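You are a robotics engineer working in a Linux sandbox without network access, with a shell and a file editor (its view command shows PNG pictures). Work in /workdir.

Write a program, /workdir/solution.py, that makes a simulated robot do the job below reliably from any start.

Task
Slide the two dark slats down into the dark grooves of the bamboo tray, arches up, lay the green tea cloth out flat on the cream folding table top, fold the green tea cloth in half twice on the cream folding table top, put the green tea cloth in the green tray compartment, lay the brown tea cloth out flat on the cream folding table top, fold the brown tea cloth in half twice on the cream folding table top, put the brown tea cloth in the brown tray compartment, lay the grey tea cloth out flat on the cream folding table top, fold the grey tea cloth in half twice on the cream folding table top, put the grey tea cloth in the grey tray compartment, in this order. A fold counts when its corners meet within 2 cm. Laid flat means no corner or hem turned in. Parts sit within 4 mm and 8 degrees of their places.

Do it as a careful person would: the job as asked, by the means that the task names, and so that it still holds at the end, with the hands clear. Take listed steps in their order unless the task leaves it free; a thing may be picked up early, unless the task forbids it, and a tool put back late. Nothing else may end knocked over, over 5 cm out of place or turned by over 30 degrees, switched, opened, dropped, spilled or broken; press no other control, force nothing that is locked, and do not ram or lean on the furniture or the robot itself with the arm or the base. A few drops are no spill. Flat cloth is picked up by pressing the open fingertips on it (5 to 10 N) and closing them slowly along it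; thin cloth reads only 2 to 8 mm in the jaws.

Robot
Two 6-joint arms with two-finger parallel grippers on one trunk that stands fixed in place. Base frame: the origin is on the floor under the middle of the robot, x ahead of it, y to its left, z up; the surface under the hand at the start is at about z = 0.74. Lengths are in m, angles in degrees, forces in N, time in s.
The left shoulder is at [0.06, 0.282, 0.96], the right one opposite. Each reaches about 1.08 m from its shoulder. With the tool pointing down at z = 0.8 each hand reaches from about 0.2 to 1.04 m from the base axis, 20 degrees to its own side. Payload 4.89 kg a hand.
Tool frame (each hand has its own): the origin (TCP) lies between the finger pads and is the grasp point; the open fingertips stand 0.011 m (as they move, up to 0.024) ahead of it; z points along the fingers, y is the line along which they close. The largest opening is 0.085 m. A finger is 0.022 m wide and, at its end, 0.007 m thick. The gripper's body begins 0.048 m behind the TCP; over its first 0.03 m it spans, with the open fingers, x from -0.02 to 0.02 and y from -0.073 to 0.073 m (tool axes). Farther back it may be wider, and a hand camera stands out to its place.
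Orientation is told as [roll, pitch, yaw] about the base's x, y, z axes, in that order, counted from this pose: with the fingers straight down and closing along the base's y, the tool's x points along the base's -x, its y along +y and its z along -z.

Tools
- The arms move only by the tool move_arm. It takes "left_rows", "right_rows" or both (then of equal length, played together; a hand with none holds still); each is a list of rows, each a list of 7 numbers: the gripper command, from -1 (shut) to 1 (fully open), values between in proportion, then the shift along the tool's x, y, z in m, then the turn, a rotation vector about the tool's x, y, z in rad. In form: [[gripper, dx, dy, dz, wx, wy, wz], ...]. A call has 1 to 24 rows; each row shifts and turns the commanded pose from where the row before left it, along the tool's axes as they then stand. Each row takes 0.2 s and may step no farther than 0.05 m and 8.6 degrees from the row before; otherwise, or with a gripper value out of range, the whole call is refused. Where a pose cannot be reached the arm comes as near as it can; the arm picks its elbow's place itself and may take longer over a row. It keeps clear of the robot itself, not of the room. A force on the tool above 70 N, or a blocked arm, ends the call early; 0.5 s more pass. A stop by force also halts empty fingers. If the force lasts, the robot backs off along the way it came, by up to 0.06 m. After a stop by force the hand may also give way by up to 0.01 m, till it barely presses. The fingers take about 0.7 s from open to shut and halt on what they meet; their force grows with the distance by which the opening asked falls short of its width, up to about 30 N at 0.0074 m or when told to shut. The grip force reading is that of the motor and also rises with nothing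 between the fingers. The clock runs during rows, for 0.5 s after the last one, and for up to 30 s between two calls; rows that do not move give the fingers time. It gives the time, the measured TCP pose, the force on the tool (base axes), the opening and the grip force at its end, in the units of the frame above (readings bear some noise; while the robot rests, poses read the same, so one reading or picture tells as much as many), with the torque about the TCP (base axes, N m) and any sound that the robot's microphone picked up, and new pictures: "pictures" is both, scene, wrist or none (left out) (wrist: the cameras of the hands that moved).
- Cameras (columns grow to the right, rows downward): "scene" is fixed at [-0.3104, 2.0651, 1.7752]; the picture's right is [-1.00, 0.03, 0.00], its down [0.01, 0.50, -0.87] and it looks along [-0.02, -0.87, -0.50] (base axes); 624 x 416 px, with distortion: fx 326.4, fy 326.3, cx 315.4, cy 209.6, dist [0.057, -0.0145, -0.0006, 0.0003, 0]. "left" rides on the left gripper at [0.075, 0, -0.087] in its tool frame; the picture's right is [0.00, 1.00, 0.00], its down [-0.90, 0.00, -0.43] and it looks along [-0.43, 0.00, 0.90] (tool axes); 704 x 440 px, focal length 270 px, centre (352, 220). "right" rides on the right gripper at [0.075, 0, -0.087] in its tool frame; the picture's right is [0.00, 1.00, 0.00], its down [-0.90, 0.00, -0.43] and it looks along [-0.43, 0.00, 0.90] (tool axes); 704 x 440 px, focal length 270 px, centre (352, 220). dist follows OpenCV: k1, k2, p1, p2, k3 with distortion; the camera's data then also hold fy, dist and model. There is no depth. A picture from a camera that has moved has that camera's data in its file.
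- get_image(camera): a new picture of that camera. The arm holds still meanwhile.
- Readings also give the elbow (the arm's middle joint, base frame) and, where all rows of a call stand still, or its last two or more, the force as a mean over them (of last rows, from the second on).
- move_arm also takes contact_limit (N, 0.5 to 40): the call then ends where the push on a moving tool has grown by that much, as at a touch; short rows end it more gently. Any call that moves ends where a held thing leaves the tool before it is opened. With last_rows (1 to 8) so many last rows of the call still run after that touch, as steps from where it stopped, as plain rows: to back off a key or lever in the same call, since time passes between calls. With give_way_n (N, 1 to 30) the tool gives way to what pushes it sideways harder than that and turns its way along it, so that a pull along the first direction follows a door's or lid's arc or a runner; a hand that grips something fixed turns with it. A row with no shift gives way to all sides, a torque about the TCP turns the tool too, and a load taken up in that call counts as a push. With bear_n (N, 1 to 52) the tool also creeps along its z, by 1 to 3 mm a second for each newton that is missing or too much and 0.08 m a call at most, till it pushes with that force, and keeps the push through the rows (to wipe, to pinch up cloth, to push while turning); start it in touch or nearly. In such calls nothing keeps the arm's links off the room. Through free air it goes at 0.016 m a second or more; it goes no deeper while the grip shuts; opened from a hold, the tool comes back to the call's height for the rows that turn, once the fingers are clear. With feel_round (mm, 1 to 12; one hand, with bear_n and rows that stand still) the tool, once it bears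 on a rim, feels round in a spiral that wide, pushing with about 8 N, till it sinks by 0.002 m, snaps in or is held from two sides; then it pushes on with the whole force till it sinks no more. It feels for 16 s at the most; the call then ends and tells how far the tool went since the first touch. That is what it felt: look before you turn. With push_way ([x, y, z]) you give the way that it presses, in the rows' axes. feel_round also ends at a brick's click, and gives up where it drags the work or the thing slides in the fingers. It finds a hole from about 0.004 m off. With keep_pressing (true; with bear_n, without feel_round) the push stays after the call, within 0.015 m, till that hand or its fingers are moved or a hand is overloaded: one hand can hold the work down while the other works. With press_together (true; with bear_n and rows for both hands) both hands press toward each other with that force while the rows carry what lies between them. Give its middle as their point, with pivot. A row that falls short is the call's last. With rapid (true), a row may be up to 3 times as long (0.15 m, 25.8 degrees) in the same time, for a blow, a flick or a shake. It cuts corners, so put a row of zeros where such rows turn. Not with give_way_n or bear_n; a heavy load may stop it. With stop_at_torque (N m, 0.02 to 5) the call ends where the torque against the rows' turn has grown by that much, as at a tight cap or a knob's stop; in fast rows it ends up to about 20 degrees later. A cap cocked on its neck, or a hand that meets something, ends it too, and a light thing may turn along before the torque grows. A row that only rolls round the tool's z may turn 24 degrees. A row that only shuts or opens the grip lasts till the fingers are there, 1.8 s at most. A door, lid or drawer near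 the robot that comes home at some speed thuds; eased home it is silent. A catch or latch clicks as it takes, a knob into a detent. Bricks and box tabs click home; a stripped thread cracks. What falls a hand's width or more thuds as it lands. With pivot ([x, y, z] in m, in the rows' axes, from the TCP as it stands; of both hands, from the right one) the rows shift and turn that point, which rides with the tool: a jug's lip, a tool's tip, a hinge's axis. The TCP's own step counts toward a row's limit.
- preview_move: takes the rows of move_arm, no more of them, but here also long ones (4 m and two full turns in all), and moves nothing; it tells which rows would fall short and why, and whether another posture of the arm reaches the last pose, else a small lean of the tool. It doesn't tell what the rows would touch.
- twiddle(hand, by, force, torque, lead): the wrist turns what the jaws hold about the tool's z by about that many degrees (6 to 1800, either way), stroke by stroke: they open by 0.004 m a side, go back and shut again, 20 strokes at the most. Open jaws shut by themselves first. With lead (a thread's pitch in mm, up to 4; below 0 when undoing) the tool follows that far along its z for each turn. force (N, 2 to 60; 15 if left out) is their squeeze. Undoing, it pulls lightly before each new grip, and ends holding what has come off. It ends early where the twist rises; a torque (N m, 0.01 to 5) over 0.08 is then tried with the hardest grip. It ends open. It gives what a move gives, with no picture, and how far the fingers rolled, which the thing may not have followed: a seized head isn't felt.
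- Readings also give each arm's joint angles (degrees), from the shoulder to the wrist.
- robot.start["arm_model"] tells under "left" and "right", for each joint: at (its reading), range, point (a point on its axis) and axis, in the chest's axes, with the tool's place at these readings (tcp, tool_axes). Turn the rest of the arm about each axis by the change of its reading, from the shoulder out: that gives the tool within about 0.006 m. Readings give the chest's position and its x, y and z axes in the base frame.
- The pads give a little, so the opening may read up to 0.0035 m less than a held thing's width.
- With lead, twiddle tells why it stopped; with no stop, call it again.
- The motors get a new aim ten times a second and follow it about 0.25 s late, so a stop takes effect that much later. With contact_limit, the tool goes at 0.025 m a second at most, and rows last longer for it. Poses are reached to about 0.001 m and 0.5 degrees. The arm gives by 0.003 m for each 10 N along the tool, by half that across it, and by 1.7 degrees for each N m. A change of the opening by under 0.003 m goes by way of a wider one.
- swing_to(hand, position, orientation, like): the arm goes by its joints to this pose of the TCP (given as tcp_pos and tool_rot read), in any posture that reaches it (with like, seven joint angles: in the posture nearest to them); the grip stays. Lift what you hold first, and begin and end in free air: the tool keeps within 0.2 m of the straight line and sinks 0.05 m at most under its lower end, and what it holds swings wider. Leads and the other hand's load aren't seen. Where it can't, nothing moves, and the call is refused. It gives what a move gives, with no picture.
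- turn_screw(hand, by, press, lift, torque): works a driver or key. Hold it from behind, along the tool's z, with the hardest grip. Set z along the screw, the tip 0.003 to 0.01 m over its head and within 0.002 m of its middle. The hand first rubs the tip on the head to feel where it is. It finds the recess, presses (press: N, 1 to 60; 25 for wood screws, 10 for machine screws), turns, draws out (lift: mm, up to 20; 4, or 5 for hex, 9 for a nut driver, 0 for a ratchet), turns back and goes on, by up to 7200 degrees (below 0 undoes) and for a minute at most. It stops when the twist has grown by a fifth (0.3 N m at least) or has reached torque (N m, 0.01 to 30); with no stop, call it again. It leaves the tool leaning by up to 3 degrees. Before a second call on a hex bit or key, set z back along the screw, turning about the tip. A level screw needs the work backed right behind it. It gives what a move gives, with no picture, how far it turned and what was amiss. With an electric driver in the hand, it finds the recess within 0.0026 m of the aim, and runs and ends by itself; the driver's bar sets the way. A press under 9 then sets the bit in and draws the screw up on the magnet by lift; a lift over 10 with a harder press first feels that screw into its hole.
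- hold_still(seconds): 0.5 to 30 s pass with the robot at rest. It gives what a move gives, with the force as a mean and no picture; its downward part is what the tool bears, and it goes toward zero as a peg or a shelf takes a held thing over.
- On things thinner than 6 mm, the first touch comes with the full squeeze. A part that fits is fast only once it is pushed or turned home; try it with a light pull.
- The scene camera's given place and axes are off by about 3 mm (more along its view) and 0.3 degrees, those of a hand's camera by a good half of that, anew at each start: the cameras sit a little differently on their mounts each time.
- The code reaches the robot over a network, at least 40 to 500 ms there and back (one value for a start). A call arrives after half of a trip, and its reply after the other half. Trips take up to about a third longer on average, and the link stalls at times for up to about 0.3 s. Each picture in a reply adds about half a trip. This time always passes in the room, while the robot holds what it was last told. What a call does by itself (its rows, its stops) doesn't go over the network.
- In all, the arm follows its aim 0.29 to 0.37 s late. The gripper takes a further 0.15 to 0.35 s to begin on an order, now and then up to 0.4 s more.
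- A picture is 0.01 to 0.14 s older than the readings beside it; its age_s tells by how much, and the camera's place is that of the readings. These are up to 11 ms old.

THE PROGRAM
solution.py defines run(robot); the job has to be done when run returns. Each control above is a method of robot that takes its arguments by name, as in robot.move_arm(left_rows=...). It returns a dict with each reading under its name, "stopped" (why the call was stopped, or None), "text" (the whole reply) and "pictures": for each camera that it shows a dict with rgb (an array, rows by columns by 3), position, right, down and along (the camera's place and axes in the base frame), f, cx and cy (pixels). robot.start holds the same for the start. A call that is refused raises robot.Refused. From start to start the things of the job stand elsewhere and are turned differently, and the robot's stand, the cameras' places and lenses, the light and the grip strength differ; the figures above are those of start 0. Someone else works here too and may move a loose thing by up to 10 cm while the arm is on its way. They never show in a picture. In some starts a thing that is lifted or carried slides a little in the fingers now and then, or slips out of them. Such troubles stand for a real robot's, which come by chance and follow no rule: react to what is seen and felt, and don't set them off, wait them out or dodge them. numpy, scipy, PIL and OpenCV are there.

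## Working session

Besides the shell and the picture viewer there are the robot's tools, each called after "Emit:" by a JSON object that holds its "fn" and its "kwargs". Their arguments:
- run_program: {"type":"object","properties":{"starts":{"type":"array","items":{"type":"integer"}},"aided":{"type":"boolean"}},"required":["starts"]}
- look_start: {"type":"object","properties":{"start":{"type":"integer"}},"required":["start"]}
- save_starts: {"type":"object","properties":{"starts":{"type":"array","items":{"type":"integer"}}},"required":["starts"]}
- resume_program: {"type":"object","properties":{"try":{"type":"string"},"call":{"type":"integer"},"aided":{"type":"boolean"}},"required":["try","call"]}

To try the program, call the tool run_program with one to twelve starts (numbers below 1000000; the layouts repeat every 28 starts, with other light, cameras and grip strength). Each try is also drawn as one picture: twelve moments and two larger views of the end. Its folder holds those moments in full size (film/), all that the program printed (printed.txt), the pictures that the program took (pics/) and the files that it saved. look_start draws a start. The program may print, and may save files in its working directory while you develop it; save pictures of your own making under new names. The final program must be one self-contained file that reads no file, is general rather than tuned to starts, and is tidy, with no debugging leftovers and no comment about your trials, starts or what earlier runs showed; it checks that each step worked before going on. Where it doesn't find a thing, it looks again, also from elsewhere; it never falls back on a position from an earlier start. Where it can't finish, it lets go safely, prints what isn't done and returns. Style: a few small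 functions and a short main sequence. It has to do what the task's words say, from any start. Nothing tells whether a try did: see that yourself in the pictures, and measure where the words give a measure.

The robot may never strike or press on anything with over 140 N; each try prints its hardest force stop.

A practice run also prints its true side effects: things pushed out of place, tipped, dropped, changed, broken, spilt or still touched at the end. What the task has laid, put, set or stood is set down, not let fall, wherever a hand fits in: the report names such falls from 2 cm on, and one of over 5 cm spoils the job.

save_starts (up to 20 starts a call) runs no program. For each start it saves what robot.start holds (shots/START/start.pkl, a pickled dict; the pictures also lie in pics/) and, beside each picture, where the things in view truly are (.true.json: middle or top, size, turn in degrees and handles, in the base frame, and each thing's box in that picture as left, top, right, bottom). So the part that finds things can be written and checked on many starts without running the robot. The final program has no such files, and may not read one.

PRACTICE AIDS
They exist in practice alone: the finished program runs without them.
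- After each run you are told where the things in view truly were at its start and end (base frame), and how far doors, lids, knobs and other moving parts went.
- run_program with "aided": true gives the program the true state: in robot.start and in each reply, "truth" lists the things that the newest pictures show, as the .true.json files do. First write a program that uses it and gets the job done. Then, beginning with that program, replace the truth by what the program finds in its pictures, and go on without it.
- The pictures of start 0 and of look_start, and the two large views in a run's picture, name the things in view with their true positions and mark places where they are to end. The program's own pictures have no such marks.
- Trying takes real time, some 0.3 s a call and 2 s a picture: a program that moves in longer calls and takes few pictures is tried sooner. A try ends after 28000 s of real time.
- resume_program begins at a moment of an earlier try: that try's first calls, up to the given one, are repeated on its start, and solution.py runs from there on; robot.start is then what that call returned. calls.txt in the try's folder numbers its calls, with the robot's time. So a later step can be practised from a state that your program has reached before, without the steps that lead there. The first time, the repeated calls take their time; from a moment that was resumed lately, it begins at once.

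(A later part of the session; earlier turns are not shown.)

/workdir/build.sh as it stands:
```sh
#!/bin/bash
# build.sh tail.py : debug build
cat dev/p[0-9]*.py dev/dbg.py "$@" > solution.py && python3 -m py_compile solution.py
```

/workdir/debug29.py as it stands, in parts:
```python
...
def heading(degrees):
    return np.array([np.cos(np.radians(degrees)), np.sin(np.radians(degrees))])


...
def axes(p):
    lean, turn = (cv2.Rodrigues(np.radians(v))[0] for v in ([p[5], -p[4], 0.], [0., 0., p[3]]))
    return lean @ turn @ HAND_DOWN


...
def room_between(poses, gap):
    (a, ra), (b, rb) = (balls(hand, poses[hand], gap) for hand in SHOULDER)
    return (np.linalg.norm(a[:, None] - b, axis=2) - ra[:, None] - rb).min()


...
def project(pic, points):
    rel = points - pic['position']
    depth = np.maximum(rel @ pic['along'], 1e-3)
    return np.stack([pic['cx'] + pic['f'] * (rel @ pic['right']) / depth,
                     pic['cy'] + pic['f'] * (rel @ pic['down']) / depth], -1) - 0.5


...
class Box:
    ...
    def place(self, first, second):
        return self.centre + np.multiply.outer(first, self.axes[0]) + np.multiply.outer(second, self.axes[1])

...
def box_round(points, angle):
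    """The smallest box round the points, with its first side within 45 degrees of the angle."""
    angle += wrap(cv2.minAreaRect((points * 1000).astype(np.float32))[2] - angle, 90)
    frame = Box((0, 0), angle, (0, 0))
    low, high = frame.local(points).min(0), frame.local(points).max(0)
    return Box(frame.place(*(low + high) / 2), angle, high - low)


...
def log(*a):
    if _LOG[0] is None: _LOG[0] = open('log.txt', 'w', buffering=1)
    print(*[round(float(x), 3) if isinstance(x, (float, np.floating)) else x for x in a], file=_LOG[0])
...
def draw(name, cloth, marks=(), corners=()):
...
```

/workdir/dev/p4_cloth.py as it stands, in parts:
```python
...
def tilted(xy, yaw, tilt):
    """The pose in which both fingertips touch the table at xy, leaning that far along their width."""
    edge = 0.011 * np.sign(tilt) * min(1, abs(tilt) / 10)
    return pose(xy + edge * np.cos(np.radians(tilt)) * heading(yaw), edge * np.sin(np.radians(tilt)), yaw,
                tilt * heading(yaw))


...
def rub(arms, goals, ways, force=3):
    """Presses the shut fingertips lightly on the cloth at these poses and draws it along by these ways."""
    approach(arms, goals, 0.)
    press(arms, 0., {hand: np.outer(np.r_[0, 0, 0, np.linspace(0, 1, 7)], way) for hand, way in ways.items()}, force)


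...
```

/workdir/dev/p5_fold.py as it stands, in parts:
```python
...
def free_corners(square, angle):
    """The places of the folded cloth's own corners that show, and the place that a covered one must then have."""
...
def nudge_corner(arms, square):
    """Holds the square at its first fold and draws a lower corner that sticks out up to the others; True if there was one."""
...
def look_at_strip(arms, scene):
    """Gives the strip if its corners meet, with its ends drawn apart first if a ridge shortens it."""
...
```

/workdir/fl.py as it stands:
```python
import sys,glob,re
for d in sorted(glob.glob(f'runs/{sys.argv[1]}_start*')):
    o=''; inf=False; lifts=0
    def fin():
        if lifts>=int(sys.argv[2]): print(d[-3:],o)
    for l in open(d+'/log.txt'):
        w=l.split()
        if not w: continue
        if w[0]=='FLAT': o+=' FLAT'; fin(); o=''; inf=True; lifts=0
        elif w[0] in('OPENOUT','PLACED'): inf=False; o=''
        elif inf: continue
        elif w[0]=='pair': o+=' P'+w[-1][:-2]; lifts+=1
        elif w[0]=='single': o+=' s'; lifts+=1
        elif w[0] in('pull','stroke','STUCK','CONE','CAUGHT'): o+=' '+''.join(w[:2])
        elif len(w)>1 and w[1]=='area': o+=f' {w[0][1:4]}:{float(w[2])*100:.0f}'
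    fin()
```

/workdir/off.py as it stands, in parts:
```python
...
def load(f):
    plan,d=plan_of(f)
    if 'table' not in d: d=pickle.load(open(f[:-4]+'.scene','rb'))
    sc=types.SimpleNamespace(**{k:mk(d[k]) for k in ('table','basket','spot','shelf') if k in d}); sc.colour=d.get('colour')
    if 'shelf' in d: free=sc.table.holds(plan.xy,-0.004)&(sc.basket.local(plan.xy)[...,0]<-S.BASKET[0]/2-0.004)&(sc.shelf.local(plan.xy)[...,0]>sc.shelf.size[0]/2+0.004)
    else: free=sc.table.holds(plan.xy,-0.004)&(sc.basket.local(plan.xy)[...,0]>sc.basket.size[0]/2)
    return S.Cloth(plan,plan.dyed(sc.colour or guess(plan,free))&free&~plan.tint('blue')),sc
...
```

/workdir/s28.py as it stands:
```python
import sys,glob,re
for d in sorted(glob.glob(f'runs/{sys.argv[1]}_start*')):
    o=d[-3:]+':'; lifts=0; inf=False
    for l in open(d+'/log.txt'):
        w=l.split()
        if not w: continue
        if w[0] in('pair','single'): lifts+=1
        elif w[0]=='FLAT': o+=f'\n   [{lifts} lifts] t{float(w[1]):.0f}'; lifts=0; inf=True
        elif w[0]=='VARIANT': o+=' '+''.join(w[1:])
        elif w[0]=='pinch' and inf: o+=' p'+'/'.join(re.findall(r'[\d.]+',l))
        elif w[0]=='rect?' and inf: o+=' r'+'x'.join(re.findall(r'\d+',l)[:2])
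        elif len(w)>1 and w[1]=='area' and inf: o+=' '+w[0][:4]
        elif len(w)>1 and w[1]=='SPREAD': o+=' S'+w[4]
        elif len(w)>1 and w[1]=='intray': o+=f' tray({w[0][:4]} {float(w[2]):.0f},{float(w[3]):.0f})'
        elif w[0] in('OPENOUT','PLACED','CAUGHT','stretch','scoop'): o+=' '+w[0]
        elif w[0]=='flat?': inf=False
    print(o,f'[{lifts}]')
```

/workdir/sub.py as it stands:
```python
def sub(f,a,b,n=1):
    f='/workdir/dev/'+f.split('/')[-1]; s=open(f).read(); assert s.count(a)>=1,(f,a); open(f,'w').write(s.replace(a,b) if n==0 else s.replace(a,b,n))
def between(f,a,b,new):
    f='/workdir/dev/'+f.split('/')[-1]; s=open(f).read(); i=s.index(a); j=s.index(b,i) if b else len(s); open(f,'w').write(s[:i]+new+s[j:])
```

```bash
cd /workdir; python3 - <<'E'
from sub import *
between('p5_fold.py','def nudge_corner(','def look_at_strip(','''def nudge_corner(arms, square):
    """Holds the square at its first fold and draws a lower corner that sticks out up to the others; True if there was one."""
    box = square.box
    corners = (free_corners(square, box.angle) - square.corner) @ box.axes.T
    strays = corners[np.argmin(corners, 0)]
    side = int(strays[1, 0] > strays[0, 1])
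    along, out, short, proud = box.axes[side], box.axes[1 - side], -strays[side, side], strays[side, 1 - side]
    if short < 0.012 or proud < 0.004:
        return False
    goals = {'right': tilted(square.corner - (short + 0.009) * along + max(proud - 0.002, 0.008) * out, box.angle % 360 - 180 + 90 * side, 0),
             'left': tilted(box.place(0.04, 0.012 - box.size[1] / 2), box.angle % 360 - 270, 20)}
    draw(square.plan.name, square, list(goals.values())); log('NUDGE', side, short, proud, room_between(goals, 0.))  #dbg
    rub(arms, goals, {'right': (short + 0.003) * along - 0.3 * proud * out, 'left': 0 * out})
    return True


''')
E
./build.sh dev/e25.py; python3 - <<'E'
import off,glob,numpy as np,solution as S
off.S=S
S.draw=lambda *a:0; S.log=print; S.rub=lambda arms,g,w:0
for n in ['312/k024','314/k029','315/k025','316/k034','317/k039','318/k034','319/k024','321/k061','320/k048']:
    cl,sc=off.load(glob.glob(f'runs/029_start{n}_*.pkl')[0]); cl.box=S.box_round(cl.outline,135); C=S.free_corners(cl,135); cl.corner=C[-1]
    print(n,S.nudge_corner(None,cl))
E
cd /tmp/f/000_start311; rm -f *; python3 /workdir/faketest.py 7
```

```text
NUDGE 1 0.0212225125719074 0.02235624717883368 0.008572218704513627
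312/k024 True
314/k029 False
NUDGE 0 0.026596410091345155 0.014210686063629501 0.04726582799139374
315/k025 True
NUDGE 1 0.017118734928781056 0.03283455776259229 0.006140285354294409
316/k034 True
NUDGE 0 0.025208921406268094 0.010039909469909734 0.04086216309279505
317/k039 True
NUDGE 1 0.023616278469097373 0.022858445202791507 0.0017108417796246334
318/k034 True
319/k024 False
NUDGE 0 0.023404764478094236 0.009527401669453846 0.039038028891411
321/k061 True
320/k048 False
The slats are seated and the three cloths lie folded in the tray.
```

Emit:
{"fn": "run_program", "kwargs": {"starts": [323,324,325,326,327,328,329,330,331,332,333,334], "aided": true}}

```text
start 323: the program ran to its end; ended at 382 s after 186 calls; force stops 0; side effects: none; picture: runs/030_start323/film.png
truly, at the start (base frame, m): bamboo tray middle [0.651, -0.229, 0.756], turned -135.0 degrees; dark slat middle [0.419, 0.003, 0.765], turned -135.0 degrees; dark slat middle [0.447, -0.025, 0.765], turned -135.0 degrees; green tea cloth middle [0.615, 0.066, 0.758]; cream folding table top top [0.992, 0.152, 0.74], turned -135.0 degrees; green tray compartment top [0.534, -0.112, 0.747], turned -135.0 degrees; brown tea cloth middle [0.739, -0.056, 0.758]; brown tray compartment top [0.651, -0.229, 0.747], turned -135.0 degrees; grey tea cloth middle [0.864, -0.171, 0.761]; grey tray compartment top [0.767, -0.346, 0.747], turned -135.0 degrees; narrow basket middle [0.737, -0.05, 0.757], turned -134.0 degrees
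truly, at the end (base frame, m): bamboo tray middle [0.65, -0.229, 0.756], turned -135.0 degrees; dark slat middle [0.592, -0.17, 0.768], turned -135.0 degrees; dark slat middle [0.708, -0.287, 0.768], turned -135.0 degrees; green tea cloth middle [0.618, 0.124, 0.747]; cream folding table top top [0.992, 0.152, 0.74], turned -135.0 degrees; green tray compartment top [0.534, -0.112, 0.747], turned -135.0 degrees; brown tea cloth middle [1.018, 0.259, 0.758]; brown tray compartment top [0.65, -0.229, 0.747], turned -135.0 degrees; grey tea cloth middle [1.138, 0.14, 0.761]; grey tray compartment top [0.767, -0.346, 0.747], turned -135.0 degrees
Stopped: cap. Not done: putting the green cloth away, putting the brown cloth away, putting the grey cloth away, putting the basket back

start 324: the program ran to its end; ended at 323 s after 179 calls; force stops 0; side effects: none; picture: runs/030_start324/film.png
truly, at the start (base frame, m): bamboo tray middle [0.651, -0.229, 0.756], turned -135.0 degrees; dark slat middle [0.395, 0.024, 0.761], turned -135.0 degrees; dark slat middle [0.447, -0.025, 0.765], turned -135.0 degrees; green tea cloth middle [0.629, 0.079, 0.758]; cream folding table top top [0.992, 0.152, 0.74], turned -135.0 degrees; green tray compartment top [0.534, -0.112, 0.747], turned -135.0 degrees; brown tea cloth middle [0.772, -0.021, 0.758]; brown tray compartment top [0.651, -0.229, 0.747], turned -135.0 degrees; grey tea cloth middle [0.914, -0.113, 0.761]; grey tray compartment top [0.767, -0.346, 0.747], turned -135.0 degrees
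truly, at the end (base frame, m): bamboo tray middle [0.653, -0.229, 0.756], turned -135.0 degrees; dark slat middle [0.595, -0.17, 0.768], turned -135.0 degrees; dark slat middle [0.711, -0.287, 0.768], turned -135.0 degrees; green tea cloth middle [0.671, 0.033, 0.747]; cream folding table top top [0.992, 0.152, 0.74], turned -135.0 degrees; green tray compartment top [0.536, -0.112, 0.747], turned -135.0 degrees; brown tea cloth middle [1.016, 0.264, 0.758]; brown tray compartment top [0.653, -0.229, 0.747], turned -135.0 degrees; grey tea cloth middle [1.138, 0.146, 0.761]; grey tray compartment top [0.769, -0.346, 0.747], turned -135.0 degrees
Stopped: cap. Not done: putting the green cloth away, putting the brown cloth away, putting the grey cloth away, putting the basket back

start 325: the program ran to its end; ended at 464 s after 225 calls; force stops 0; side effects: none; picture: runs/030_start325/film.png
truly, at the start (base frame, m): bamboo tray middle [0.657, -0.244, 0.756], turned -134.0 degrees; dark slat middle [0.413, 0.036, 0.761], turned -138.0 degrees; dark slat middle [0.447, -0.025, 0.765], turned -135.0 degrees; green tea cloth middle [0.695, 0.068, 0.758]; cream folding table top top [0.992, 0.152, 0.74], turned -135.0 degrees; green tray compartment top [0.538, -0.13, 0.747], turned -134.0 degrees; brown tea cloth middle [0.832, -0.04, 0.758]; brown tray compartment top [0.657, -0.244, 0.747], turned -134.0 degrees; grey tea cloth middle [0.968, -0.14, 0.761]; grey tray compartment top [0.775, -0.359, 0.747], turned -134.0 degrees; narrow basket middle [0.83, -0.034, 0.757], turned -128.0 degrees
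truly, at the end (base frame, m): bamboo tray middle [0.659, -0.246, 0.756], turned -134.0 degrees; dark slat middle [0.599, -0.189, 0.768], turned -134.0 degrees; dark slat middle [0.718, -0.303, 0.768], turned -134.0 degrees; green tea cloth middle [0.534, -0.131, 0.753]; cream folding table top top [0.992, 0.152, 0.74], turned -135.0 degrees; green tray compartment top [0.54, -0.131, 0.747], turned -134.0 degrees; brown tea cloth middle [1.011, 0.256, 0.758]; brown tray compartment top [0.659, -0.246, 0.747], turned -134.0 degrees; grey tea cloth middle [1.132, 0.137, 0.761]; grey tray compartment top [0.778, -0.36, 0.747], turned -134.0 degrees; narrow basket middle [1.009, 0.261, 0.757], turned -135.0 degrees
Stopped: cap. Not done: putting the brown cloth away, putting the grey cloth away, putting the basket back

start 326: the program ran to its end; ended at 583 s after 331 calls; force stops 0; side effects: none; picture: runs/030_start326/film.png
truly, at the start (base frame, m): bamboo tray middle [0.615, -0.194, 0.756], turned -135.0 degrees; dark slat middle [0.383, 0.038, 0.765], turned -135.0 degrees; dark slat middle [0.412, 0.01, 0.765], turned -135.0 degrees; green tea cloth middle [0.651, 0.194, 0.758]; cream folding table top top [0.957, 0.188, 0.74], turned -135.0 degrees; green tray compartment top [0.499, -0.077, 0.747], turned -135.0 degrees; brown tea cloth middle [0.78, 0.077, 0.758]; brown tray compartment top [0.615, -0.194, 0.747], turned -135.0 degrees; grey tea cloth middle [0.909, -0.033, 0.761]; grey tray compartment top [0.732, -0.31, 0.747], turned -135.0 degrees; narrow basket middle [0.778, 0.083, 0.757], turned -132.0 degrees
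truly, at the end (base frame, m): bamboo tray middle [0.613, -0.192, 0.756], turned -135.0 degrees; dark slat middle [0.555, -0.132, 0.768], turned -135.0 degrees; dark slat middle [0.672, -0.25, 0.768], turned -135.0 degrees; green tea cloth middle [0.495, -0.081, 0.753]; cream folding table top top [0.957, 0.188, 0.74], turned -135.0 degrees; green tray compartment top [0.497, -0.075, 0.747], turned -135.0 degrees; brown tea cloth middle [0.975, 0.295, 0.758]; brown tray compartment top [0.613, -0.192, 0.747], turned -135.0 degrees; grey tea cloth middle [1.099, 0.179, 0.761]; grey tray compartment top [0.729, -0.309, 0.747], turned -135.0 degrees; narrow basket middle [0.973, 0.301, 0.757], turned -134.0 degrees
Stopped: cap. Not done: putting the brown cloth away, putting the grey cloth away, putting the basket back

start 327: the program ran to its end; ended at 466 s after 227 calls; force stops 0; side effects: none; picture: runs/030_start327/film.png
truly, at the start (base frame, m): bamboo tray middle [0.651, -0.229, 0.756], turned -135.0 degrees; dark slat middle [0.401, 0.018, 0.761], turned -137.0 degrees; dark slat middle [0.451, -0.022, 0.765], turned -135.0 degrees; green tea cloth middle [0.763, 0.074, 0.758]; cream folding table top top [0.992, 0.152, 0.74], turned -135.0 degrees; green tray compartment top [0.534, -0.112, 0.747], turned -135.0 degrees; brown tea cloth middle [0.853, -0.075, 0.758]; brown tray compartment top [0.651, -0.229, 0.747], turned -135.0 degrees; grey tea cloth middle [0.944, -0.217, 0.761]; grey tray compartment top [0.767, -0.346, 0.747], turned -135.0 degrees; narrow basket middle [0.853, -0.069, 0.757], turned -148.0 degrees
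truly, at the end (base frame, m): bamboo tray middle [0.651, -0.23, 0.756], turned -135.0 degrees; dark slat middle [0.593, -0.171, 0.768], turned -135.0 degrees; dark slat middle [0.709, -0.288, 0.768], turned -135.0 degrees; green tea cloth middle [0.531, -0.119, 0.752]; cream folding table top top [0.992, 0.152, 0.74], turned -135.0 degrees; green tray compartment top [0.534, -0.113, 0.747], turned -135.0 degrees; brown tea cloth middle [1.014, 0.261, 0.758]; brown tray compartment top [0.651, -0.23, 0.747], turned -135.0 degrees; grey tea cloth middle [1.135, 0.144, 0.761]; grey tray compartment top [0.768, -0.346, 0.747], turned -135.0 degrees; narrow basket middle [1.012, 0.267, 0.757], turned -135.0 degrees
Stopped: cap. Not done: putting the brown cloth away, putting the grey cloth away, putting the basket back

start 328: the program ran to its end; ended at 244 s after 141 calls; force stops 0; side effects: none; picture: runs/030_start328/film.png
truly, at the start (base frame, m): bamboo tray middle [0.564, -0.157, 0.756], turned -134.0 degrees; dark slat middle [0.348, 0.074, 0.765], turned -135.0 degrees; dark slat middle [0.376, 0.045, 0.765], turned -135.0 degrees; green tea cloth middle [0.595, 0.225, 0.758]; cream folding table top top [0.922, 0.223, 0.74], turned -135.0 degrees; green tray compartment top [0.445, -0.043, 0.747], turned -134.0 degrees; brown tea cloth middle [0.699, 0.085, 0.758]; brown tray compartment top [0.564, -0.157, 0.747], turned -134.0 degrees; grey tea cloth middle [0.804, -0.048, 0.761]; grey tray compartment top [0.684, -0.271, 0.747], turned -134.0 degrees; narrow basket middle [0.698, 0.091, 0.757], turned -143.0 degrees
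truly, at the end (base frame, m): bamboo tray middle [0.582, -0.172, 0.756], turned -133.0 degrees; dark slat middle [0.642, -0.228, 0.768], turned -133.0 degrees; dark slat middle [0.462, -0.056, 0.768], turned -178.0 degrees; green tea cloth middle [0.595, 0.225, 0.758]; cream folding table top top [0.922, 0.223, 0.74], turned -135.0 degrees; green tray compartment top [0.462, -0.059, 0.747], turned -133.0 degrees; brown tea cloth middle [0.699, 0.085, 0.758]; brown tray compartment top [0.582, -0.172, 0.747], turned -133.0 degrees; grey tea cloth middle [0.804, -0.048, 0.761]; grey tray compartment top [0.702, -0.286, 0.747], turned -133.0 degrees; narrow basket middle [0.698, 0.091, 0.757], turned -143.0 degrees
Stopped: the tray's compartments are not to be seen. Not done: seating the slats, clearing the table, putting the green cloth away, putting the brown cloth away, putting the grey cloth away, putting the basket back

start 329: the program ran to its end; ended at 400 s after 206 calls; force stops 0; side effects: none; picture: runs/030_start329/film.png
truly, at the start (base frame, m): bamboo tray middle [0.591, -0.176, 0.756], turned -135.0 degrees; dark slat middle [0.348, 0.074, 0.765], turned -135.0 degrees; dark slat middle [0.392, 0.016, 0.761], turned -139.0 degrees; green tea cloth middle [0.629, 0.249, 0.758]; cream folding table top top [0.922, 0.223, 0.74], turned -135.0 degrees; green tray compartment top [0.474, -0.06, 0.747], turned -135.0 degrees; brown tea cloth middle [0.728, 0.105, 0.758]; brown tray compartment top [0.591, -0.176, 0.747], turned -135.0 degrees; grey tea cloth middle [0.827, -0.031, 0.761]; grey tray compartment top [0.708, -0.292, 0.747], turned -135.0 degrees; narrow basket middle [0.727, 0.111, 0.757], turned -145.0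 degrees
truly, at the end (base frame, m): bamboo tray middle [0.594, -0.177, 0.756], turned -135.0 degrees; dark slat middle [0.536, -0.118, 0.768], turned -135.0 degrees; dark slat middle [0.653, -0.235, 0.768], turned -135.0 degrees; green tea cloth middle [0.476, -0.066, 0.753]; cream folding table top top [0.922, 0.223, 0.74], turned -135.0 degrees; green tray compartment top [0.477, -0.06, 0.747], turned -135.0 degrees; brown tea cloth middle [0.945, 0.33, 0.758]; brown tray compartment top [0.594, -0.177, 0.747], turned -135.0 degrees; grey tea cloth middle [1.066, 0.211, 0.761]; grey tray compartment top [0.711, -0.293, 0.747], turned -135.0 degrees; narrow basket middle [0.943, 0.335, 0.757], turned -136.0 degrees
Stopped: cap. Not done: putting the brown cloth away, putting the grey cloth away, putting the basket back

start 330: the program ran to its end; ended at 443 s after 218 calls; force stops 0; side effects: none; picture: runs/030_start330/film.png
truly, at the start (base frame, m): bamboo tray middle [0.632, -0.222, 0.756], turned -134.0 degrees; dark slat middle [0.419, 0.003, 0.765], turned -135.0 degrees; dark slat middle [0.447, -0.025, 0.765], turned -135.0 degrees; green tea cloth middle [0.706, 0.098, 0.758]; cream folding table top top [0.992, 0.152, 0.74], turned -135.0 degrees; green tray compartment top [0.515, -0.107, 0.747], turned -134.0 degrees; brown tea cloth middle [0.836, -0.018, 0.758]; brown tray compartment top [0.632, -0.222, 0.747], turned -134.0 degrees; grey tea cloth middle [0.966, -0.127, 0.761]; grey tray compartment top [0.75, -0.338, 0.747], turned -134.0 degrees
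truly, at the end (base frame, m): bamboo tray middle [0.632, -0.222, 0.756], turned -134.0 degrees; dark slat middle [0.573, -0.165, 0.768], turned -134.0 degrees; dark slat middle [0.692, -0.28, 0.768], turned -134.0 degrees; green tea cloth middle [0.515, -0.107, 0.753]; cream folding table top top [0.992, 0.152, 0.74], turned -135.0 degrees; green tray compartment top [0.515, -0.107, 0.747], turned -134.0 degrees; brown tea cloth middle [1.009, 0.253, 0.758]; brown tray compartment top [0.632, -0.222, 0.747], turned -134.0 degrees; grey tea cloth middle [1.13, 0.135, 0.761]; grey tray compartment top [0.75, -0.338, 0.747], turned -134.0 degrees; narrow basket middle [1.007, 0.259, 0.757], turned -135.0 degrees
Stopped: cap. Not done: putting the brown cloth away, putting the grey cloth away, putting the basket back

start 331: the program ran to its end; ended at 349 s after 190 calls; force stops 0; side effects: none; picture: runs/030_start331/film.png
truly, at the start (base frame, m): bamboo tray middle [0.663, -0.25, 0.756], turned -134.0 degrees; dark slat middle [0.419, 0.003, 0.765], turned -135.0 degrees; dark slat middle [0.447, -0.025, 0.765], turned -135.0 degrees; green tea cloth middle [0.683, 0.051, 0.758]; cream folding table top top [0.992, 0.152, 0.74], turned -135.0 degrees; green tray compartment top [0.544, -0.136, 0.747], turned -134.0 degrees; brown tea cloth middle [0.811, -0.067, 0.758]; brown tray compartment top [0.663, -0.25, 0.747], turned -134.0 degrees; grey tea cloth middle [0.939, -0.178, 0.761]; grey tray compartment top [0.782, -0.364, 0.747], turned -134.0 degrees; narrow basket middle [0.809, -0.062, 0.757], turned -132.0 degrees
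truly, at the end (base frame, m): bamboo tray middle [0.663, -0.25, 0.756], turned -134.0 degrees; dark slat middle [0.604, -0.193, 0.768], turned -134.0 degrees; dark slat middle [0.723, -0.306, 0.768], turned -134.0 degrees; green tea cloth middle [0.545, -0.139, 0.755]; cream folding table top top [0.992, 0.152, 0.74], turned -135.0 degrees; green tray compartment top [0.544, -0.136, 0.747], turned -134.0 degrees; brown tea cloth middle [1.011, 0.255, 0.758]; brown tray compartment top [0.663, -0.25, 0.747], turned -134.0 degrees; grey tea cloth middle [1.132, 0.137, 0.761]; grey tray compartment top [0.783, -0.364, 0.747], turned -134.0 degrees; narrow basket middle [1.009, 0.261, 0.757], turned -135.0 degrees
Stopped: cap. Not done: putting the brown cloth away, putting the grey cloth away, putting the basket back

start 332: the program ran to its end; ended at 333 s after 183 calls; force stops 0; side effects: none; picture: runs/030_start332/film.png
truly, at the start (base frame, m): bamboo tray middle [0.592, -0.178, 0.756], turned -136.0 degrees; dark slat middle [0.342, 0.101, 0.761], turned -136.0 degrees; dark slat middle [0.376, 0.045, 0.765], turned -135.0 degrees; green tea cloth middle [0.623, 0.129, 0.758]; cream folding table top top [0.922, 0.223, 0.74], turned -135.0 degrees; green tray compartment top [0.478, -0.059, 0.747], turned -136.0 degrees; brown tea cloth middle [0.745, 0.004, 0.758]; brown tray compartment top [0.592, -0.178, 0.747], turned -136.0 degrees; grey tea cloth middle [0.867, -0.113, 0.761]; grey tray compartment top [0.707, -0.297, 0.747], turned -136.0 degrees; narrow basket middle [0.743, 0.01, 0.757], turned -135.0 degrees
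truly, at the end (base frame, m): bamboo tray middle [0.593, -0.179, 0.756], turned -136.0 degrees; dark slat middle [0.535, -0.12, 0.768], turned -136.0 degrees; dark slat middle [0.65, -0.238, 0.768], turned -136.0 degrees; green tea cloth middle [0.566, 0.174, 0.745]; cream folding table top top [0.922, 0.223, 0.74], turned -135.0 degrees; green tray compartment top [0.478, -0.06, 0.747], turned -136.0 degrees; brown tea cloth middle [0.941, 0.326, 0.758]; brown tray compartment top [0.593, -0.179, 0.747], turned -136.0 degrees; grey tea cloth middle [1.062, 0.209, 0.761]; grey tray compartment top [0.707, -0.298, 0.747], turned -136.0 degrees
Stopped: cap. Not done: putting the green cloth away, putting the brown cloth away, putting the grey cloth away, putting the basket back

start 333: the program ran to its end; ended at 398 s after 216 calls; force stops 0; side effects: none; picture: runs/030_start333/film.png
truly, at the start (base frame, m): bamboo tray middle [0.657, -0.237, 0.756], turned -135.0 degrees; dark slat middle [0.398, 0.01, 0.761], turned -136.0 degrees; dark slat middle [0.447, -0.025, 0.765], turned -135.0 degrees; green tea cloth middle [0.711, 0.044, 0.758]; cream folding table top top [0.992, 0.152, 0.74], turned -135.0 degrees; green tray compartment top [0.54, -0.12, 0.747], turned -135.0 degrees; brown tea cloth middle [0.843, -0.071, 0.758]; brown tray compartment top [0.657, -0.237, 0.747], turned -135.0 degrees; grey tea cloth middle [0.974, -0.178, 0.761]; grey tray compartment top [0.773, -0.354, 0.747], turned -135.0 degrees; narrow basket middle [0.84, -0.065, 0.757], turned -130.0 degrees
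truly, at the end (base frame, m): bamboo tray middle [0.658, -0.237, 0.756], turned -135.0 degrees; dark slat middle [0.6, -0.179, 0.768], turned -135.0 degrees; dark slat middle [0.717, -0.295, 0.768], turned -135.0 degrees; green tea cloth middle [0.549, -0.121, 0.753]; cream folding table top top [0.992, 0.152, 0.74], turned -135.0 degrees; green tray compartment top [0.542, -0.12, 0.747], turned -135.0 degrees; brown tea cloth middle [1.018, 0.259, 0.758]; brown tray compartment top [0.658, -0.237, 0.747], turned -135.0 degrees; grey tea cloth middle [1.139, 0.141, 0.761]; grey tray compartment top [0.775, -0.354, 0.747], turned -135.0 degrees; narrow basket middle [1.016, 0.265, 0.757], turned -135.0 degrees
Stopped: cap. Not done: putting the brown cloth away, putting the grey cloth away, putting the basket back

start 334: the program ran to its end; ended at 400 s after 216 calls; force stops 0; side effects: none; picture: runs/030_start334/film.png
truly, at the start (base frame, m): bamboo tray middle [0.655, -0.249, 0.756], turned -135.0 degrees; dark slat middle [0.419, 0.003, 0.765], turned -135.0 degrees; dark slat middle [0.465, -0.04, 0.761], turned -134.0 degrees; green tea cloth middle [0.673, 0.108, 0.758]; cream folding table top top [0.992, 0.152, 0.74], turned -135.0 degrees; green tray compartment top [0.538, -0.133, 0.747], turned -135.0 degrees; brown tea cloth middle [0.802, -0.008, 0.758]; brown tray compartment top [0.655, -0.249, 0.747], turned -135.0 degrees; grey tea cloth middle [0.932, -0.117, 0.761]; grey tray compartment top [0.773, -0.365, 0.747], turned -135.0 degrees
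truly, at the end (base frame, m): bamboo tray middle [0.658, -0.251, 0.756], turned -135.0 degrees; dark slat middle [0.6, -0.193, 0.768], turned -135.0 degrees; dark slat middle [0.717, -0.308, 0.768], turned -135.0 degrees; green tea cloth middle [0.536, -0.145, 0.752]; green tray compartment top [0.541, -0.135, 0.747], turned -135.0 degrees; brown tea cloth middle [1.009, 0.251, 0.758]; brown tray compartment top [0.658, -0.251, 0.747], turned -135.0 degrees; grey tea cloth middle [1.131, 0.133, 0.761]; grey tray compartment top [0.776, -0.367, 0.747], turned -135.0 degrees; narrow basket middle [1.007, 0.256, 0.757], turned -135.0 degrees
Stopped: cap. Not done: putting the brown cloth away, putting the grey cloth away, putting the basket back
```

```bash
cd /workdir; cp solution.py debug29.py; sed -i "s/'stretch','scoop')/'stretch','scoop','NUDGE')/" s28.py; python3 s28.py 030; grep -h NUDGE runs/030*/log.txt; python3 fl.py 030 1; grep -v "^  #" runs/030_start328/log.txt | cut -c1-140; rm -f v/a.jpg; cat > hv.py <<'E'
import glob,pickle,cv2,numpy as np,sys,off
S=off.S
def rect(pic,c,angle,z,n,half=0.095):
    ax=np.array([S.heading(angle),-S.heading(angle+90)])
    g=np.stack(np.meshgrid(np.linspace(-half,half,n),np.linspace(half,-half,n)),-1); xy=c+g@ax
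    px=S.project(pic,np.dstack([xy,np.full((n,n),z)])).astype(np.float32)
    im=cv2.remap(np.asarray(pic['rgb'],np.float32),px,None,cv2.INTER_CUBIC)[...,::-1]
    m=np.median(im[n//2:int(n*.7),n//2:int(n*.7)].max(2))
    return np.clip((im*130/m-130)*1.4+140,0,255).astype(np.uint8).copy()
def rows(run,kind,n):
    R=[]
    for d in sorted(glob.glob(f'runs/{run}_start*')):
        row=[];left=0;last=None
        for l in open(d+'/log.txt'):
            w=l.split()
            if w and w[0]=='HELD' and w[1].startswith(kind):
                D=pickle.load(open(f'{d}/{w[3]}.pkl','rb'))
                b=off.mk(D['new' if kind=='fold' else 'patch']); c=b.place(0.06*(kind=='fold'),0); z=0.745+0.007*(kind=='tray')
                if kind=='tray' and not row:
                    cl=off.load(f'{d}/{last[0]}.pkl')[0]; im=rect(cl.plan.pic,S.box_round(cl.outline,45).centre,45,0.745,n); cv2.putText(im,f'before S{last[4]}',(3,14),0,0.5,(0,0,255),2); row.append(im)
                im=rect(D['pic'],c,b.angle,z,n); cv2.putText(im,f'{d[-3:]} {w[1][4:]} w{w[2]}',(3,n-6),0,0.5,(0,0,255),2); row.append(im); left=1
            elif w and w[0]=='NUDGE' and kind=='fold': left=1
            elif len(w)>1 and w[1]=='SPREAD':
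                last=w
                if left:
                    left=0; im=rect(pickle.load(open(f'{d}/{w[0]}.pkl','rb'))['pic'],c,b.angle,z,n); cv2.putText(im,f'{w[0][:4]} S{w[4]}',(3,14),0,0.5,(0,0,255),2); row.append(im)
        if row: R.append(row)
    return R
if __name__=='__main__':
    R=rows(sys.argv[1],sys.argv[2],int(sys.argv[3]))[int(sys.argv[4]):int(sys.argv[5])]; m=max(map(len,R))
    cv2.imwrite('v/a.jpg',np.vstack([np.hstack(r+[r[0]*0]*(m-len(r))) for r in R]))
E
python3 hv.py 030 fold 210 0 12
```

```text
323:
   [3 lifts] t260 p2.0/1.9 k023 r252x128 S5 p1.8/2.0 k024 r243x126 stretch k025 r251x126 S2 p3.5/3.4 k031 r141x159 k032 [0]
324:
   [2 lifts] t216 p2.0/2.4 k021 r257x129 S14 p3.2/2.0 k027 k028 r123x153 S3 k031 r128x159 k032 [0]
325:
   [3 lifts] t261 p2.3/2.3 k022 r255x135 S16 p2.6/3.1 k023 r230x136 stretch k024 r257x136 S16 p3.6/3.7 k030 r137x139 S28 NUDGE k031 r135x138 S25 k034 r135x138 S24 scoop p3.3 tray(k038 140,0) r131x143 S12 PLACED [0]
326:
   [2 lifts] t434 p2.8/2.4 k048 r254x128 S8 p4.3/2.0 k054 r128x128 S4 k057 r128x126 S17 scoop p2.7 tray(k061 128,0) r141x137 S42 PLACED [0]
327:
   [3 lifts] t263 p1.9/2.1 k023 r250x126 S1 p2.4/2.9 k024 r233x121 stretch k025 r251x121 S1 p4.7/3.9 k031 r137x125 S30 NUDGE k032 r136x129 S32 k035 r137x130 S31 scoop p3.3 tray(k039 132,0) r146x139 S43 PLACED [0]
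328: [0]
329:
   [2 lifts] t229 p2.6/2.0 k022 r256x127 S12 p4.8/2.5 k028 r128x130 S7 k031 r127x128 S7 scoop p2.2 k032 r130x124 S8 scoop p3.8 tray(k036 129,0) r131x131 S22 PLACED [0]
330:
   [3 lifts] t259 p2.0/2.6 k022 r253x127 S7 p2.7/1.9 k023 r242x126 stretch k024 r251x126 S2 p3.5/2.5 k030 r127x130 S5 k033 r125x131 S6 scoop p2.8 tray(k037 131,0) r141x136 S31 PLACED [0]
331:
   [2 lifts] t203 p2.8/1.9 k021 r251x130 S5 p3.9/2.3 k027 r124x142 S18 k030 r127x144 S21 scoop p4.0 tray(k034 99,0) r141x136 S24 S245 PLACED [0]
332:
   [2 lifts] t201 p2.8/2.8 k021 r260x129 S20 p3.1/2.9 k027 r163x145 k028 [2]
333:
   [3 lifts] t244 p2.3/2.2 k022 r257x137 S20 p5.0/2.7 k028 r135x137 S36 NUDGE k029 r134x136 S29 k032 r134x136 S29 scoop p3.9 tray(k036 139,0) r134x141 S51 PLACED [0]
334:
   [3 lifts] t249 p2.0/2.7 k023 r254x128 S9 p3.5/3.3 k029 r135x130 S21 NUDGE k030 r132x127 S15 k033 r131x127 S14 scoop p3.1 tray(k037 130,0) r139x129 S35 PLACED [0]
NUDGE 1 0.014 0.017 0.008
NUDGE 1 0.024 0.017 -0.005
NUDGE 1 0.021 0.013 0.0
NUDGE 1 0.014 0.015 0.01
323  018:56 P-1 019:78 P-1 020:91 pull 021:94 P-1 022:94 FLAT
324  017:62 CONE P-1 018:82 P-1 019:95 pull 020:98 FLAT
325  017:57 CONE P-1 018:79 P-1 019:95 pull 020:96 P-1 021:95 FLAT
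326  045:59 P-1 046:78 P-1 047:95 FLAT
327  018:64 P1 019:71 P1 020:92 pull 021:95 P-1 022:95 FLAT
329  018:54 CONE P-1 019:79 P-1 020:94 pull 021:96 FLAT
330  017:60 CONE P-1 018:79 P-1 019:93 pull 020:95 P-1 021:95 FLAT
331  017:52 CONE P-1 018:67 P1 019:92 pull 020:95 FLAT
332  017:62 CONE P-1 018:78 P-1 019:95 pull 020:97 FLAT
333  017:50 P-1 018:80 P1 019:84 pull 020:86 P1 021:95 FLAT
334  017:51 CONE P-1 018:74 P-1 019:89 pull 020:93 P-1 021:94 pull 022:96 FLAT
Tue Dec 22 15:49:32 2026
k002_right tray 2 [ 561.999 -155.124] 46.502
k004_right slat [(array([ 16.688, 275.047]), 45, array([167.581,   8.49 ]))]
k005_right tray 2 [ 562.123 -155.184] 46.494
k007_right slat [(array([ 17.342, 297.236]), 47, array([164.079,  53.482]))]
k008_right tray 2 [ 562.031 -155.257] 46.518
k010_right slat [(array([ 17.643, 296.451]), 50, array([165.333,  58.76 ]))]
k011_right tray 2 [ 561.926 -155.175] 46.497
k013_right slat [(array([ 16.925, 279.491]), 51, array([161.366,  42.305]))]
k014_right tray 2 [ 579.619 -170.597] 46.542
k015_right tray 2 [ 579.586 -170.708] 46.555
k017_right slat [(array([ 16.362, 303.541]), 51, array([161.074,  41.519]))]
k018_right tray 2 [ 579.692 -170.492] 46.542
k020_right slat [(array([ 16.976, 338.671]), 45, array([167.584,   7.532]))]
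skew 4799 2.444
wiggled 0.052 0.036 [ 0.1 -1.1  0.5] [-0.007 -0.007]
pushed 0.029 [0.7 0.6 7.2] [-0.022 -0.021]
k022_right tray 2 [ 579.637 -170.144] 46.665
SEATED 164.5
k023_right tray 2 [ 579.86  -169.916] 46.78
k025_right slat [(array([ 16.83 , 301.517]), 51, array([161.016,  41.334]))]
k026_right tray 2 [ 587.753 -174.704] 57.084
k027_right tray 1 [ 579.459 -169.996] 46.701
k028_right tray 2 [ 587.79  -174.829] 57.232
Tue Dec 22 15:56:38 2026
```

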